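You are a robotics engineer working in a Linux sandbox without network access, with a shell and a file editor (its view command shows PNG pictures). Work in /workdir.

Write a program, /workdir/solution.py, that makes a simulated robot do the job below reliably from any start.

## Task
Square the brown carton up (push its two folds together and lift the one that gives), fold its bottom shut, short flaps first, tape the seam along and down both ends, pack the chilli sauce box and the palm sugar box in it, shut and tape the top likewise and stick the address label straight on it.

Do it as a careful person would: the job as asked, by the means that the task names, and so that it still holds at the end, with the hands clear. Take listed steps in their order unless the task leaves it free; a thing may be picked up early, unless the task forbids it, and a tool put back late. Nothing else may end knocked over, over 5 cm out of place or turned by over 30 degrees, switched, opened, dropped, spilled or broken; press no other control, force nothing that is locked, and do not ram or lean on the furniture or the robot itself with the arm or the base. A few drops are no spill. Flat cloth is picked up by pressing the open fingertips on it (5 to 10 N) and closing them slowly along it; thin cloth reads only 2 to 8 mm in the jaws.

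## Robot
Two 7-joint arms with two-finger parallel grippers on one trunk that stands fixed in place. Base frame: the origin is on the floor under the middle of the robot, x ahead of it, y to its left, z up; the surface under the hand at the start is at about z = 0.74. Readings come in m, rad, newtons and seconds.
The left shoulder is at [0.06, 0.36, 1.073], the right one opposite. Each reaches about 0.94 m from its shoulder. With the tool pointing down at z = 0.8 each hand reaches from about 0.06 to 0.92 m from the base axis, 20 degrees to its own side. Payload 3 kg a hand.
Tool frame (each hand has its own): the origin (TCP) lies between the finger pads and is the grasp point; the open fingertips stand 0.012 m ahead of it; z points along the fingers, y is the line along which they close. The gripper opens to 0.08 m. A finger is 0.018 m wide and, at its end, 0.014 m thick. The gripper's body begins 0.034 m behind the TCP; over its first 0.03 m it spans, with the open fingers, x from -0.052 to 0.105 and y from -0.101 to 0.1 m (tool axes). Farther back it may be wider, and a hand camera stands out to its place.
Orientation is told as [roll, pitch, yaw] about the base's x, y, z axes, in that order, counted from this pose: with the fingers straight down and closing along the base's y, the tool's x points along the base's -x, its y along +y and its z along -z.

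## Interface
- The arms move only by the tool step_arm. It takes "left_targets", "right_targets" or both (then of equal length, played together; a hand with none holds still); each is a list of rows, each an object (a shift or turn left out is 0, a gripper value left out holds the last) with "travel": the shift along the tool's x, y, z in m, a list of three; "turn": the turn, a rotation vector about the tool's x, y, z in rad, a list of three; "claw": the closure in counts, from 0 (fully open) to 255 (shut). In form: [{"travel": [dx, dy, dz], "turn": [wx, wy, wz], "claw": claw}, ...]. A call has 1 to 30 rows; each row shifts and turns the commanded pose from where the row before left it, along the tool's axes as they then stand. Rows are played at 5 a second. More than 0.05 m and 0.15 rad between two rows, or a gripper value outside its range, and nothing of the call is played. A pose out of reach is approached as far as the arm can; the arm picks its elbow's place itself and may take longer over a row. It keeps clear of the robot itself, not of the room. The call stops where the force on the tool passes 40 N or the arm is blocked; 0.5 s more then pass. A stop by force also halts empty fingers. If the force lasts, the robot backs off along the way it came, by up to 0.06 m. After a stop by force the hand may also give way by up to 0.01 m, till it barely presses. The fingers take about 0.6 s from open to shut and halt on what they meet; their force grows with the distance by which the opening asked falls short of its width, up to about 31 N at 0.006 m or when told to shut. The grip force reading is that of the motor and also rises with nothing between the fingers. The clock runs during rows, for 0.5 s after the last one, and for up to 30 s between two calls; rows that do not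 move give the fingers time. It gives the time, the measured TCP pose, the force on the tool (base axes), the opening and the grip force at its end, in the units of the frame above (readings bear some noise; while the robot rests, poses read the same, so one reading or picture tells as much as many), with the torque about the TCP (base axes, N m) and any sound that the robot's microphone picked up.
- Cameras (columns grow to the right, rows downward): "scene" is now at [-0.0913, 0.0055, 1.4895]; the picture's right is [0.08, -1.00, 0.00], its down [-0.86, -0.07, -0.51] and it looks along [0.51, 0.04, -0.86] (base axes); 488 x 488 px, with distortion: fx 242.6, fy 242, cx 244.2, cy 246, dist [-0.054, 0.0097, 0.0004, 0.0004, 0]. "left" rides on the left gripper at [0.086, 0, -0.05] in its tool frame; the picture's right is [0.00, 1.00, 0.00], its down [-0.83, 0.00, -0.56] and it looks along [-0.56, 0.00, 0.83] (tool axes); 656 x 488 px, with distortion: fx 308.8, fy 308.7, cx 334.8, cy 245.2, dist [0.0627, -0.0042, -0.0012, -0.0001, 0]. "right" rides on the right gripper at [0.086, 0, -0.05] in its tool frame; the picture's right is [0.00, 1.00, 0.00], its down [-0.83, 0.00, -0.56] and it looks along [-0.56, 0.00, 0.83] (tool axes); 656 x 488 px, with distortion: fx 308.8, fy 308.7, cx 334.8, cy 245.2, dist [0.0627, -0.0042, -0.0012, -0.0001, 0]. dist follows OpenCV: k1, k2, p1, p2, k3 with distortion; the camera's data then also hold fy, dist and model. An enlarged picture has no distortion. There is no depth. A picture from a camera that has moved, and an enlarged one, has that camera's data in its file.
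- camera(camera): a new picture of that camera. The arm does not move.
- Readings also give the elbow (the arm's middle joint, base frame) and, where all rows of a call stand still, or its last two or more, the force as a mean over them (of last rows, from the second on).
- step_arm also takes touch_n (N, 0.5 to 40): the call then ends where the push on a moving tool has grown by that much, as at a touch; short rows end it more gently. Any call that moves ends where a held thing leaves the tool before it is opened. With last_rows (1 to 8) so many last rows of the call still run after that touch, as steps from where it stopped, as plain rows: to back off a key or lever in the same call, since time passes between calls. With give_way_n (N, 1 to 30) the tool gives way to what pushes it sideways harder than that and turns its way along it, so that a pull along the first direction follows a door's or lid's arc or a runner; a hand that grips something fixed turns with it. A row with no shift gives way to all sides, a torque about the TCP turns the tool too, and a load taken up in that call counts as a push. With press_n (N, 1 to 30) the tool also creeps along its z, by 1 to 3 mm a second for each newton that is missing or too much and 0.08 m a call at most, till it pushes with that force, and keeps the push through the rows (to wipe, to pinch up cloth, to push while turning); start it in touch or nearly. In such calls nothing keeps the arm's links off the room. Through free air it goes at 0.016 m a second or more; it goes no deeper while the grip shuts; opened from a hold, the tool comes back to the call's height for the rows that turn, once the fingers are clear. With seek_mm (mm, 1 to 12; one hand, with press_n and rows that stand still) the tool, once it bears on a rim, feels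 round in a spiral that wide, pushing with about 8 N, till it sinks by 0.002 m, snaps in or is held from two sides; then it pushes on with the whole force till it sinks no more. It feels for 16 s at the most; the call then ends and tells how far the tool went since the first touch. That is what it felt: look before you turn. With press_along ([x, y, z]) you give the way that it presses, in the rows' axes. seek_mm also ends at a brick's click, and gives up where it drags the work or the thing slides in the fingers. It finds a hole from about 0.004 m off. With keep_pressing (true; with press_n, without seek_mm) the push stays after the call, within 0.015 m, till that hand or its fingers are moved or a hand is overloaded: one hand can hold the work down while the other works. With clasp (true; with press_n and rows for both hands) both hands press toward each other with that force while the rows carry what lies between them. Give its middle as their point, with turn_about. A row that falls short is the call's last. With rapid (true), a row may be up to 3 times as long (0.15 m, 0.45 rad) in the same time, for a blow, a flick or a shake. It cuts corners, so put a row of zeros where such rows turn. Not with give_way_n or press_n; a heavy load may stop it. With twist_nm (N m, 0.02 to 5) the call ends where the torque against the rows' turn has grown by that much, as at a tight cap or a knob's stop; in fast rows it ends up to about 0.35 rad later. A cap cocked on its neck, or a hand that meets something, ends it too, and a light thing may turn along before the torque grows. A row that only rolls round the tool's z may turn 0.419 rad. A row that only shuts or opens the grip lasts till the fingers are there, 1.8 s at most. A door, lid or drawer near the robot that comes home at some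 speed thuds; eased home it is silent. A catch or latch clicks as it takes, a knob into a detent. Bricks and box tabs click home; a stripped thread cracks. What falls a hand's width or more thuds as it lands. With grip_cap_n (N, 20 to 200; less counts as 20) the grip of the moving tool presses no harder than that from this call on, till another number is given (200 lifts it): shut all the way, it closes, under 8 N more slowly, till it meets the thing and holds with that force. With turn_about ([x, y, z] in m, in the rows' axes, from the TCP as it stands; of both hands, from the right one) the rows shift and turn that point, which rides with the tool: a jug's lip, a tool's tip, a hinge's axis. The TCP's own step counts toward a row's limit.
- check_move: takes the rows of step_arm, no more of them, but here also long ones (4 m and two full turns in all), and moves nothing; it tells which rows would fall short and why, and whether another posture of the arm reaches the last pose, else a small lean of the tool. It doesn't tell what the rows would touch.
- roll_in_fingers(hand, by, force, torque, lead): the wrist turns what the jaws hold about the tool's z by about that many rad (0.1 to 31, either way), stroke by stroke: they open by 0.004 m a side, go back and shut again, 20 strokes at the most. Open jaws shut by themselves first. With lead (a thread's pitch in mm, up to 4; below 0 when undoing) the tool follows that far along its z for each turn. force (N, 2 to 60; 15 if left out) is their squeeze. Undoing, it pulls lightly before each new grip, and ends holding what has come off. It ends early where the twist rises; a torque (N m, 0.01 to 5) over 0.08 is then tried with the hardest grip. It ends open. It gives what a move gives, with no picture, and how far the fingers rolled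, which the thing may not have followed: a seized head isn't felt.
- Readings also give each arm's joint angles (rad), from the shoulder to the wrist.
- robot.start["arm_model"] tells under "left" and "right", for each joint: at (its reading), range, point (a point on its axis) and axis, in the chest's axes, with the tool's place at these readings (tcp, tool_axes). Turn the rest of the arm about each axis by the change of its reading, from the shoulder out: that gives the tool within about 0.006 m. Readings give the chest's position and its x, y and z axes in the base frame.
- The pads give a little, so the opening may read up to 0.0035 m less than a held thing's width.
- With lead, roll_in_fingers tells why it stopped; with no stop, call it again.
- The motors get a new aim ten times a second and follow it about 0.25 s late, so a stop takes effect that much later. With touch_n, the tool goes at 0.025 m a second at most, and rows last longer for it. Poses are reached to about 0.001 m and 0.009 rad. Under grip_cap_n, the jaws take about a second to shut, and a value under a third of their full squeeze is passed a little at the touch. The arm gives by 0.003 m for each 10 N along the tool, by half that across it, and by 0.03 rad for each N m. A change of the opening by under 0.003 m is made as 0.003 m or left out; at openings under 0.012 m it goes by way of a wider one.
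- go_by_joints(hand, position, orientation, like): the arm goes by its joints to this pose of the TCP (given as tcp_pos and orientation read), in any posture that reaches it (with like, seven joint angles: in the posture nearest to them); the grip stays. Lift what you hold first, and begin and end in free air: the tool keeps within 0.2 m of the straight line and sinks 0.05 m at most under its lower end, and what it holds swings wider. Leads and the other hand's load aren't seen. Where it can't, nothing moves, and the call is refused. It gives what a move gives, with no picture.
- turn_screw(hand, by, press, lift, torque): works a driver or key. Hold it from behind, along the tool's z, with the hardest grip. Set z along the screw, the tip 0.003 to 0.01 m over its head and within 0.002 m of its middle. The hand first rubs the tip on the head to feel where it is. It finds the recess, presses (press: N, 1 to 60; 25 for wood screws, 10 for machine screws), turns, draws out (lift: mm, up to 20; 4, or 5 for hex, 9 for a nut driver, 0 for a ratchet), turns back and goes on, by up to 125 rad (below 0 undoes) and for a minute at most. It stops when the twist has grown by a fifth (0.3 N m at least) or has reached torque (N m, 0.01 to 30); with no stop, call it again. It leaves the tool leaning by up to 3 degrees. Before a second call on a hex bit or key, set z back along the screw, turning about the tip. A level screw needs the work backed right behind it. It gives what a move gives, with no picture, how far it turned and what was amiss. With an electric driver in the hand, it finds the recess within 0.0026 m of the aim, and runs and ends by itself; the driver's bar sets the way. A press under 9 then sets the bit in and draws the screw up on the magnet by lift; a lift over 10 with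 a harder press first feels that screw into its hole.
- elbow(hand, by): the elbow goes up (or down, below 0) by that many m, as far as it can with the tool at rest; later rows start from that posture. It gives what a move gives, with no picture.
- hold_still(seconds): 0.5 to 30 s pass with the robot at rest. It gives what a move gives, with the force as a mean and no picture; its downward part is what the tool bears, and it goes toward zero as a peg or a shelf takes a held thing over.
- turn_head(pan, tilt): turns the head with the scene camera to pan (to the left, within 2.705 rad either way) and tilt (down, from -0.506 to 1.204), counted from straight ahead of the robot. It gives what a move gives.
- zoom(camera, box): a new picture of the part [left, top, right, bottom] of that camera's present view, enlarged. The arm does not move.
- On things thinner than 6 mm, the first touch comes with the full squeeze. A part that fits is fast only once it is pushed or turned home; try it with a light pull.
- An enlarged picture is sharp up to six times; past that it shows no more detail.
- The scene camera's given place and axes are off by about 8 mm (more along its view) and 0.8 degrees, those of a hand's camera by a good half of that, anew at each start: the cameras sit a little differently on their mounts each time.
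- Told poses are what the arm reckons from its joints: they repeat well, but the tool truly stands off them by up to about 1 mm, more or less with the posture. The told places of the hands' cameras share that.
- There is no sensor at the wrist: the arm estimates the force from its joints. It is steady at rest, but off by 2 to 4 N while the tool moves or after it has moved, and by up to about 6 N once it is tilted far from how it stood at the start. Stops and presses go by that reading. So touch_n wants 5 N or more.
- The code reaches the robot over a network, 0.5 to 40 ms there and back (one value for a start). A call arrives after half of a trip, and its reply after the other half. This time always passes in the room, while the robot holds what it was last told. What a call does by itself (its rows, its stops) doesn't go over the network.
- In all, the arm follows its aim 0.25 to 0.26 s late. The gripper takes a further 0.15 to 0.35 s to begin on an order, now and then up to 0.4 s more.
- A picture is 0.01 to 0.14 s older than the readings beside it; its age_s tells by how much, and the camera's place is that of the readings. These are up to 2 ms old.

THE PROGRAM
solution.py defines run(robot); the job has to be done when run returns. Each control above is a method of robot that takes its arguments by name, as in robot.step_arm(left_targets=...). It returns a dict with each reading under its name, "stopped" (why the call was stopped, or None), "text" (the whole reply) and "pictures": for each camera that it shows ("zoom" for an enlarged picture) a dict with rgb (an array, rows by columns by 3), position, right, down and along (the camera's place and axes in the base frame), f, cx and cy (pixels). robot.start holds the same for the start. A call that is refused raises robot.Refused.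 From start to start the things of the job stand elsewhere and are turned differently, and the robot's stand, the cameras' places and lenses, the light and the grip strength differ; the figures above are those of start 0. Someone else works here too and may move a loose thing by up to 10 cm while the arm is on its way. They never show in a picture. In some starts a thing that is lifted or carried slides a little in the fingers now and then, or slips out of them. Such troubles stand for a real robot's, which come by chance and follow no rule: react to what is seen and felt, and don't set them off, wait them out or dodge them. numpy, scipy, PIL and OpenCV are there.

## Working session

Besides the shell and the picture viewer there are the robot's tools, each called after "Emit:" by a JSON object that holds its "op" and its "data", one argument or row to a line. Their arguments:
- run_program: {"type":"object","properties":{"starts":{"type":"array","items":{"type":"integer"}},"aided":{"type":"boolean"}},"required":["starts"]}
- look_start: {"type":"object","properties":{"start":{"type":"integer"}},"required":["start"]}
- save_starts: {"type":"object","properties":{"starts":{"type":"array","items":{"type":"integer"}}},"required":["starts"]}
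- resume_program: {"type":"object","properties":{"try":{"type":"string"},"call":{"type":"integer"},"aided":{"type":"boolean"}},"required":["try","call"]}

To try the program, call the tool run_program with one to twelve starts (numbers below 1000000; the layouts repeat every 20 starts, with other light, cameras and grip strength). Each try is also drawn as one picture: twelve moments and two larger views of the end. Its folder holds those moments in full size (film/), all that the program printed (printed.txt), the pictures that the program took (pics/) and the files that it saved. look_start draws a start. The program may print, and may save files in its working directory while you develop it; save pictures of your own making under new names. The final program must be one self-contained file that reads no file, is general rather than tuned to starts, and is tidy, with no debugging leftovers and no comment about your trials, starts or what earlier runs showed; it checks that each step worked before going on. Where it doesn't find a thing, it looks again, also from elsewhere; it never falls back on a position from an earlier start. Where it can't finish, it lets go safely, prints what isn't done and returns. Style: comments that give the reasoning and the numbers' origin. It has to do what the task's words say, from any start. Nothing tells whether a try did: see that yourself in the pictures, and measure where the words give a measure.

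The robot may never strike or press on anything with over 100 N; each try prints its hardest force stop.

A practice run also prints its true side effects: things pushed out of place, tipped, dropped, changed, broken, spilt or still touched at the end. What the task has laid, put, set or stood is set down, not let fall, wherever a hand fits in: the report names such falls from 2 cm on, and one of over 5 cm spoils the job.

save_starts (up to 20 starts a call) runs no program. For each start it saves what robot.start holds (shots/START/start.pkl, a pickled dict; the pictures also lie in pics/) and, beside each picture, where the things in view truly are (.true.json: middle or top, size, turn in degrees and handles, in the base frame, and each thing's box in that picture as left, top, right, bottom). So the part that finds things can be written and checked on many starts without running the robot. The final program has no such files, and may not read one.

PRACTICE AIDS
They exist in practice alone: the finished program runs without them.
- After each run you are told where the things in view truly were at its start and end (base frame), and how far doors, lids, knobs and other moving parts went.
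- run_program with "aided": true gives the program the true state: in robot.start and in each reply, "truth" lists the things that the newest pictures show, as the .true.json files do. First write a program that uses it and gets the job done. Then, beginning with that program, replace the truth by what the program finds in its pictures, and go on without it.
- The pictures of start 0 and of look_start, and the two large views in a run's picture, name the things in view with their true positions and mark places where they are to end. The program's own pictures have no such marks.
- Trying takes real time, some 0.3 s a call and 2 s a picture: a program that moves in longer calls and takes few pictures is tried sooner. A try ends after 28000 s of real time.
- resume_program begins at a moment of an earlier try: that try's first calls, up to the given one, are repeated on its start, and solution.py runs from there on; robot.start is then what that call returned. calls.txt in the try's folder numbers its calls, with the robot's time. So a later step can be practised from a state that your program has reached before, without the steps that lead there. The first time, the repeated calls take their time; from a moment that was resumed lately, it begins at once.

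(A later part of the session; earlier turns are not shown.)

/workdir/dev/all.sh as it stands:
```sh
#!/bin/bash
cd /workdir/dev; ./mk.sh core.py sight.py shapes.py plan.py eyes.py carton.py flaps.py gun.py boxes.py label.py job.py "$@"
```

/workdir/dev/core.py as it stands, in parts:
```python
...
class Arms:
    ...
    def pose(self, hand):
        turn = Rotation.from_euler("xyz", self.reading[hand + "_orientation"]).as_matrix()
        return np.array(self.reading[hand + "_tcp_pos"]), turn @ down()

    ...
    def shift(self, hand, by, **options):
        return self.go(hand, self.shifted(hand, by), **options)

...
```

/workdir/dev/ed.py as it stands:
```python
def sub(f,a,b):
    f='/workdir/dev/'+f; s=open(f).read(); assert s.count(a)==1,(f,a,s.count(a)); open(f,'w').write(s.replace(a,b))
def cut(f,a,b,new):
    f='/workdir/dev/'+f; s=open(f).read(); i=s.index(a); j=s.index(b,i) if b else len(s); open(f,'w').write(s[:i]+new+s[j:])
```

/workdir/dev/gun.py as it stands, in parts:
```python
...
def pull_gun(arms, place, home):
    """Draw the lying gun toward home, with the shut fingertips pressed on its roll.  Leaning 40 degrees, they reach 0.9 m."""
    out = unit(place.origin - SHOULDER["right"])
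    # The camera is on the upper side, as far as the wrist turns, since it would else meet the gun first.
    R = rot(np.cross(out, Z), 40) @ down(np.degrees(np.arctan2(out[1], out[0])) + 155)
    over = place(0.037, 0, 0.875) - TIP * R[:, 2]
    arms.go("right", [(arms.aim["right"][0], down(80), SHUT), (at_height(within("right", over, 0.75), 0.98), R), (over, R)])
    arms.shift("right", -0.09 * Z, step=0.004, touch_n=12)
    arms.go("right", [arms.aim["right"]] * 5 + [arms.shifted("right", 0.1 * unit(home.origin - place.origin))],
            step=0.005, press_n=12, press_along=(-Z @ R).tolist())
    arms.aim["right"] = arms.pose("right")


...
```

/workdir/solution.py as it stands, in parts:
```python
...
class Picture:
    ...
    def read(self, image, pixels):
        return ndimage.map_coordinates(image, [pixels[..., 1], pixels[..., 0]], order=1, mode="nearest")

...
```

```bash
cd /workdir/dev; python3 - <<'E'
from ed import *
sub('gun.py','''    arms.aim["right"] = arms.pose("right")
''','''    arms.aim["right"] = arms.pose("right")  # the press has moved it
    arms.shift("right", 0.06 * Z, step=0.02)
''')
E
./all.sh; cat boxes.py label.py flaps.py
```

```text
1727 /workdir/solution.py
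# ---------------------------------------------------------------- boxes
PACKING_DEPTH = 0.004


class Box(Thing):
    """A box that stands as it was put or, after a fall, lies on its side."""

    def __init__(self, name, size, colour):
        super().__init__(name, [box_shape(size, colour), box_shape((size[0], size[2], size[1]), colour)], range(-90, 90, 5))
        self.colour, self.beside = colour, []

    @property
    def size(self):
        return np.ptp(self.shape[0][0], axis=0)

    def neighbours(self, level=TABLE):
        """The footprints of the things beside it that reach up over this level."""
        return [part for thing in self.beside if thing.place and thing.shape[0][0][:, 2].max() > level for part in thing.footprint()]

    def best_fit(self, picture, shape, place):
        """What lies against the things beside it in the picture, or is hidden by them, does not count."""
        hiding = [(place.local(thing.place.points(thing.shape[0][0])), None) for thing in self.beside if thing.place]
        standing, lying = [(shape, *fit([picture], shape + hiding, place)) for shape in self.shapes]
        return lying if lying[2] > standing[2] + 0.15 else standing


def over_box(box, place, height):
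    """The left hand's pose over the box; of the two headings, the one that leaves the wrist room to turn toward the carton."""
    return place(0, 0, TABLE + box.size[2] + height), down(wrap(place.yaw + 30, 180) - 30)


def drag_box(arms, box, spot):
    """Press two spread fingertips on the box's top and draw it to `spot`."""
    arms.go("left", (*over_box(box, box.place, TIP + 0.008), claw(0.025)), step=0.02)
    with suppress(Blocked):
        # 4 mm too deep make 12 N.
        arms.go("left", [over_box(box, place, TIP - 0.004) for place in (box.place, spot)], step=0.004)
    arms.shift("left", 0.03 * Z)


def held_by_middle(arms, eyes, box, depth):
    """Whether the hand's picture has the box's top both near its end under the camera and well beyond the fingers."""
    picture, (p, R) = eyes.look("left"), arms.pose("left")
    colour = picture.shows(box.colour)
    patches = [p + grid(x + np.arange(0, 0.015, 0.002), np.arange(-0.016, 0.017, 0.002), -depth) @ R.T
               for x in (box.size[0] / 2 - 0.022, -0.05)]
    return all(picture.read(colour, picture.project(points)).mean() > 0.25 for points in patches)


def grip_box(arms, eyes, box, depth):
    """Take the box across its width with the left hand, the TCP `depth` under its top."""
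    def look(place):
        arms.go("left", [raised(over_box(box, place, 0), 0.18, OPEN), over_box(box, place, 0.08)])
        return eyes.look("left")

    level = TABLE + box.size[2] - depth - TIP
    for _ in range(5):
        place = eyes.approach("left", box, look)
        if gap(placed(place, FINGER_ROOM), box.neighbours(level)) < -0.005:
            drag_box(arms, box, choose_free_spot(box, level, eyes.front, eyes.left))
        else:
            arms.go("left", over_box(box, place, 0.025))
            with suppress(Blocked):
                if (not arms.go("left", over_box(box, place, -depth), step=0.005, touch_n=12)
                        and abs(arms.grip("left", SHUT) - box.size[1]) < 0.004 and held_by_middle(arms, eyes, box, depth)):
                    return
            arms.grip("left", OPEN)
        arms.withdraw("left")
        eyes.find(box, ["left"])
    raise Trouble(f"the {box.name} does not come between the fingers")


def check_held(arms, box):
    if arms.width("left") < box.size[1] / 2:
        raise Slipped(f"the {box.name} slipped")


def set_down(arms, box, pose):
    """Lower the held box gently to this pose, or till it stands, and let it go."""
    check_held(arms, box)
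    arms.go("left", raised(pose, -0.002), step=0.003, touch_n=8)
    arms.grip("left", claw(box.size[1] + 0.016))


def park_box(arms, eyes, box, spot):
    depth = min(0.012, box.size[2] - 0.046)  # which keeps the hand's body 5 mm over the feeder's top
    grip_box(arms, eyes, box, depth)
    goal = over_box(box, spot, -depth)
    arms.go("left", [arms.shifted("left", 0.09 * Z), raised(goal, 0.09), raised(goal, 0.035)], step=0.03)  # just over the feeder's top
    set_down(arms, box, goal)


def pack_box(arms, box, carton, side, roll, height):
    """Set the held box along the far (`side` 1) or the near wall (-1), with the TCP going down to `height`.

    The hand's body is wider than the carton, so the box is held by its very top, and the hand is
    rolled by `roll` degrees to lift that side of its body over the spread flap.
    """
    level, rolled = carton.axes @ down(-90), carton.axes @ rot(Y, -side * roll) @ down(-90)
    q = carton(side * 0.028, -0.02, height)
    way = [arms.aim["left"], *[(carton(side * 0.042, -0.02, z), level) for z in (1.02, 0.93)], (at_height(q, 0.88), rolled), (q + 0.025 * Z, rolled)]
    with suppress(Blocked):
        arms.go("left", way[1:], step=0.03)
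        check_held(arms, box)
        arms.go("left", (q, rolled), step=0.003, touch_n=10)
    if arms.pose("left")[0][2] > height + 0.02:  # it has come down on something, so it goes back to the table
        start = over_box(box, box.place, -PACKING_DEPTH)
        arms.go("left", [*way[2::-1], raised(start, 0.035)], step=0.03)
        return set_down(arms, box, start)
    arms.grip("left", claw(box.size[1] + 0.008))
    arms.shift("left", carton.axes @ (-0.005 * side, 0, 0.03), step=0.006)
    arms.go("left", (carton(0, -0.02, 0.92), level))


def packed(arms, eyes, box, carton):
    """Whether the box's colour fills a good part of the size of its top inside the carton, seen from the left hand."""
    p, R = arms.aim["left"]
    arms.go("left", [(at_height(p, 1.02), R), (carton(0, -0.02, 1.02), carton.axes @ down(-90), OPEN)])
    picture = eyes.look("left")
    inside = carton.points(grid(np.arange(-0.08, 0.08, CELL), np.arange(-0.115, 0.115, CELL), TABLE + 0.006 + box.size[2]))
    return picture.read(picture.shows(box.colour), picture.project(inside)).sum() * CELL ** 2 > 0.3 * box.size[0] * box.size[1]
# ---------------------------------------------------------------- label
# The label lies on the feeder at z = 0.815 and stands 24 mm out over its front.
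LABEL_POSTURE = (-0.3, 0.9, 1.2, 2.0, -1.4, 0.7, 0.2)


def label_hand(place, x, z, pitch, *closure):
    """The left hand with its fingertips at (x, z) of `place`, pointing `pitch` ahead of straight down."""
    R = place.axes @ rot(Y, -pitch) @ down(-90)
    return (place(x, 0, z) - TIP * R[:, 2], R, *closure)


def take_label(arms, eyes, label):
    """Pinch the free end, and peel the rest off by drawing it up and over."""
    place = eyes.approach("left", label, lambda place: eyes.look_down("left", place.origin, place.yaw, 0.98))
    arms.swing("left", label_hand(place, -0.12, 0.93, 45), LABEL_POSTURE)
    arms.go("left", label_hand(place, -0.075, 0.83, 45, claw(0.036)), step=0.02)
    arms.go("left", [label_hand(place, x, z, 45) for x, z in ((-0.06, 0.815), (-0.039, 0.815), (-0.034, 0.827))], step=0.005)
    with suppress(Blocked):  # the stiff end may jerk the hand into line with it
        arms.grip("left", SHUT)
    arms.grip("left", SHUT)
    arms.go("left", [label_hand(place, *point) for point in
                     ((-0.033, 0.835, 35), (-0.01, 0.865, 20), (0.03, 0.905, 10), (0.03, 0.975, 10))], step=0.01)


def lay_label(arms, spot, top):
    """Set the hanging end on the carton and draw the hand back and down, so that the label rolls out over `spot`."""
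    arms.go("left", [label_hand(spot, -0.05, 1.0, 20), label_hand(spot, 0.002, top + 0.09, 35)], step=0.02)
    arms.go("left", [label_hand(spot, x, top + z, 35) for x, z in
                     ((0.002, 0.076), (-0.012, 0.06), (-0.024, 0.04), (-0.03, 0.022))], step=0.004)
    # Its glue holds on the left finger too, so the right hand keeps the laid end down.  Leaning by 30 degrees, it
    # clears the left hand by 25 mm, and its fingertips' lower edges stand 4.5 mm under their middle.
    R = spot.axes @ leaning(X, 30)
    pose = (spot(0.045, 0, top + 0.0045) - TIP * R[:, 2], R)
    with suppress(Blocked):
        arms.go("right", [(pose[0] - back * R[:, 2], R, claw(0.03)) for back in (0.2, 0.02)])
        arms.go("right", raised(pose, -0.0025), step=0.004)
    arms.grip("left", claw(0.014))
    arms.go("left", [label_hand(spot, -0.05, top + 0.025, 35), label_hand(spot, -0.08, top + 0.04, 35)], step=0.005)
    arms.shift("right", 0.02 * Z, step=0.01)


def press_label(arms, spot, top):
    """Dab it down from end to end with two spread fingertips, 2.5 mm deep for about 8 N."""
    arms.withdraw("left")
    poses = [(spot(x, 0, top + TIP), spot.axes @ down(180)) for x in (0.045, 0.022, 0, -0.022, -0.045)]
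    for pose in poses:
        arms.go("right", [raised(pose, 0.02), raised(pose, 0.005)], step=0.02)
        arms.go("right", [raised(pose, -0.0025)] * 3 + [raised(pose, 0.005)], step=0.003)


def label_slant(eyes, spot, top):
    """How many degrees the label on the carton lies askew; None if it is not there."""
    shape = [(corners + (top - FEEDER_TOP) * Z, colour) for corners, colour in LABEL]
    picture = eyes.close_up(shape, spot, 0.06)
    guesses = [spot.changed(x, y, yaw) for x in (0, -0.02, 0.02) for y in (0, -0.02, 0.02) for yaw in (0, -10, 10)]
    place, share = best_of(picture, shape, guesses)
    return abs(place.yaw - spot.yaw) if share > 0.6 else None
# ---------------------------------------------------------------- flaps
# For the short flaps, the left elbow goes in and the right one out, which keeps the two wrists apart over the carton.
FOLD_POSTURE = {"left": (-0.9, -0.8, 1.7, 2.4, 2.0, 0.9, -1.8), "right": (-0.7, 0.9, 1.3, 2.1, -1.1, 1.1, -2.2)}
# At the near flap, the left elbow goes forward; else hand and forearm would be in line, where the wrist locks.
NEAR_FLAP_POSTURE = (-0.5, 0.8, 1.4, 2.3, -1.4, 0.7, 1.0)


def on_flap(crease, inward, angle, reach, R, span=(-0.014, 0.014), face=1):
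    """The pose in which a fingertip bears on a flap that stands `angle` inward of upright.

    The tip lies `reach` from the crease, on the flap's outer face (1) or its inner one (-1);
    `span` is where the tip is along the tool's y (shut fingers, if left out).
    """
    corners = np.array([(x, y, TIP) for x in (-0.009, 0.009) for y in span]) @ R.T
    along = cos(angle) * Z + sin(angle) * inward
    normal = face * (sin(angle) * Z - cos(angle) * inward)
    sideways = np.cross(along, normal)
    tip = corners.mean(0)
    return (crease + (reach - tip @ along) * along - (tip @ sideways) * sideways
            + (BOARD - (corners @ normal).min()) * normal, R)


def spread(arms, carton, rim, both):
    """Bend the far long flap outward, and with `both` the near one too; they spring back halfway.

    The empty carton weighs 1 N, so the pushes must cancel, or else the left hand holds the near flap.
    The hands lean apart diagonally, which keeps the left wrist from the right forearm; the right one
    comes upright as it goes out, to stay within its reach.
    """
    near, far = [], []
    for angle, reach, lean in ((16, 0.072, 20), (0, 0.07, 20), (-20, 0.068, 16), (-40, 0.066, 11), (-65, 0.064, 5), (-90, 0.062, 0)):
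        for way, side, R in ((near, -1, leaning(rot(Z, -60) @ -X, 28)), (far, 1, leaning(rot(Z, -45) @ X, lean))):
            way.append((*on_flap(np.array([side * HALF_WIDE, 0, rim]), -side * X, angle, reach, R, face=-1), SHUT))
    if not both:
        near = [(np.array([-HALF_WIDE, 0.085, rim + FLAP - 0.011]), leaning(Y, 30), claw(0.04))] * len(far)
    ways = carton.way(near), carton.way(far)
    if both:
        arms.swing("left", raised(ways[0][0], 0.15), NEAR_FLAP_POSTURE)
    arms.move(*[[raised(way[0], 0.07, way[0][2]), way[0]] for way in ways])
    if not both:
        arms.grip("left", SHUT)
    arms.move(*[[pose[:2] for pose in way[1:]] for way in ways], step=0.01)
    arms.move(*[[way[-2][:2], way[-3][:2]] for way in ways], step=0.025)
    if not both:
        arms.grip("left", claw(0.04))
    arms.move(*[raised(way[-3], 0.08) for way in ways], step=0.025)


def bear_down(arms, free, push):
    """Sink the left hand on shut long flaps till it reads `push` N more than `free`; a mm makes about 3 N."""
    for _ in range(7):
        if arms.force("left")[2] - free > push:
            return
        arms.shift("left", -0.001 * Z)
    raise Blocked("the flaps are not under the left hand")


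def fold_short_flaps(arms, carton, rim):
    """They go in together, so that the pushes cancel; the right hand's open fingers end on both and hold the carton down."""
    low = rim - 2 * BOARD
    left = [on_flap(np.array([0.012, HALF_LONG, low]), -Y, angle, reach, leaning(Y, 60))
            for angle, reach in ((-14, 0.062), (0, 0.055), (15, 0.047), (35, 0.04), (55, 0.032), (75, 0.028), (88, 0.028), (90, 0.028), (90, 0.028))]
    # The right hand stands 40 mm beyond the seam with its camera over the spread flap, to leave room for the near flap.
    right = [on_flap(np.array([0.04, -HALF_LONG, low]), Y, angle, reach, down(180), span=(0.040, 0.054))
             for angle, reach in ((-14, 0.074), (0, 0.072), (18, 0.071), (33, 0.07), (44, 0.07), (52, 0.07), (60, 0.07), (75, 0.072), (90, 0.075))]
    for hand, way, y in zip(HANDS, (left, right), (0.26, -0.28)):
        arms.swing(hand, (carton(0, y, 1.12), carton.axes @ way[0][1]), FOLD_POSTURE[hand])
    arms.move(carton.way([raised(left[0], 0.06, SHUT), left[0]]), carton.way([raised(right[0], 0.06, OPEN), right[0]]))
    arms.bend(0.005, left=carton.way(left[1:]), right=carton.way(right[1:]))
    arms.shift("left", carton.axes @ (0, 0.06, 0.04))
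    arms.withdraw("left")


def fold_near_flap(arms, carton, rim):
    """The left fingertip slides toward the crease as it pushes, which turns the push downward; it stays on the flap."""
    way = [on_flap(np.array([-HALF_WIDE, 0.07, rim]), X, angle, reach, leaning(rot(Z, swing) @ -X, 45))
           for angle, reach, swing in ((-45, 0.073, -65), (-22, 0.072, -65), (0, 0.07, -65), (20, 0.063, -65),
                                       (42, 0.056, -65), (60, 0.05, -65), (75, 0.048, -55), (90, 0.048, -45))]
    way = carton.way(way if rim == RIM_UPRIGHT else way[1:])
    # It comes from below, since from above it would jam on the edge of a spread flap.
    beside = (way[0][0] + carton.axes @ (-0.038, 0.015, -0.012), way[0][1])
    arms.swing("left", (at_height(beside[0], rim + 0.18), beside[1]), NEAR_FLAP_POSTURE)
    with suppress(Short):  # close to the robot, the wrist comes to its end here
        arms.go("left", beside, step=0.02)
    free = arms.force("left")[2]
    arms.bend(0.008, left=way[:-2])
    # From 60 degrees on, the flap keeps the short ones down and the push no longer shifts the carton, so the right hand can leave.
    arms.go("right", [arms.shifted("right", 0.09 * Z), *carton.way([(np.array([0.1, -0.08, rim + 0.12]), leaning(-Y, 13), claw(0.06))])])
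    arms.bend(0.008, left=way[-2:])
    bear_down(arms, free, 6)


def fold_far_flap(arms, carton, rim):
    """It is drawn in by the farther of two open fingers, and the nearer one lands on the near flap; then the left hand takes over."""
    R = leaning(-Y, 13)
    way = [on_flap(np.array([HALF_WIDE, -0.075, rim]), -X, angle, reach, R, span=(-0.044, -0.030))
           for angle, reach in ((-30, 0.076), (-15, 0.076), (0, 0.075), (20, 0.07), (45, 0.06), (70, 0.053), (90, 0.05))]
    behind = (np.array([HALF_WIDE + FLAP + 0.005, -0.075, rim + 0.04]) - R @ (0, -0.030, TIP), R)
    arms.go("right", carton.way([raised(behind, 0.06), behind]))
    arms.bend(0.008, right=carton.way(way))
    arms.shift("left", carton.axes @ (-0.02, 0.02, 0.04))
    arms.withdraw("left")  # which unwinds its wrist
    hold_seam(arms, carton, rim, 5)
    arms.shift("right", carton.axes @ (0, -0.03, 0.08))
    arms.withdraw("right")


def hold_seam(arms, carton, rim, push):
    """Press on both long flaps near the left end with `push` N or a little more, a finger on each."""
    pose = on_flap(np.array([0, 0.095, rim]), -X, 90, 0, leaning(Y, 20))
    arms.go("left", carton.way([raised(pose, 0.09, claw(0.06))]))
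    free = arms.force("left")[2]
    arms.go("left", carton.way([raised(pose, 0.008)]), step=0.02)
    arms.go("left", carton.way([raised(pose, -0.002)]), step=0.003)
    bear_down(arms, free, push)
```

```bash
cd /workdir; cp solution.py dev/old/final_b.py; python3 -c "import ast;ast.parse(open('solution.py').read())"; python3 -m pyflakes solution.py 2>&1 | head; grep -n -E "open\(|pickle|truth|print\(" solution.py
```

```text
python3.13: No module named pyflakes
557:def footprint(shape, place):
601:        rooms = [gap(footprint(FLAT_ROUGH, place), fixed) for place in way(half.changed(*change))]
617:        foot = footprint(box.shape, place)
630:        rubbing = now - min(gap(footprint(box.shape, box.place.toward(place, share)), others) for share in (0.25, 0.5, 1))
632:        overhang = -0.015 - on_table(footprint(box.shape, place), front, left)
636:    now = min(gap(box.footprint(), others), 0.005)
657:    def footprint(self):
658:        return footprint(self.shape, self.place)
1343:        return [part for thing in self.beside if thing.place and thing.shape[0][0][:, 2].max() > level for part in thing.footprint()]
1552:            fixed = self.feeder.footprint() + self.gun.footprint()
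1559:                taken = placed(self.work, room) + [footprint(FLAT_ROUGH, place)[0] for place in way]
1560:                if gap(box.footprint(), taken) < 0.005:
1686:                     if gap(footprint(shut_shape(RIM_UPRIGHT), place), room) > 0.01)
1723:            print(f"Stopped, since {trouble}.  Not done: {'; '.join(name for name, _ in steps[done:])}.")
1725:    print("The carton is packed, taped and labelled.")
```

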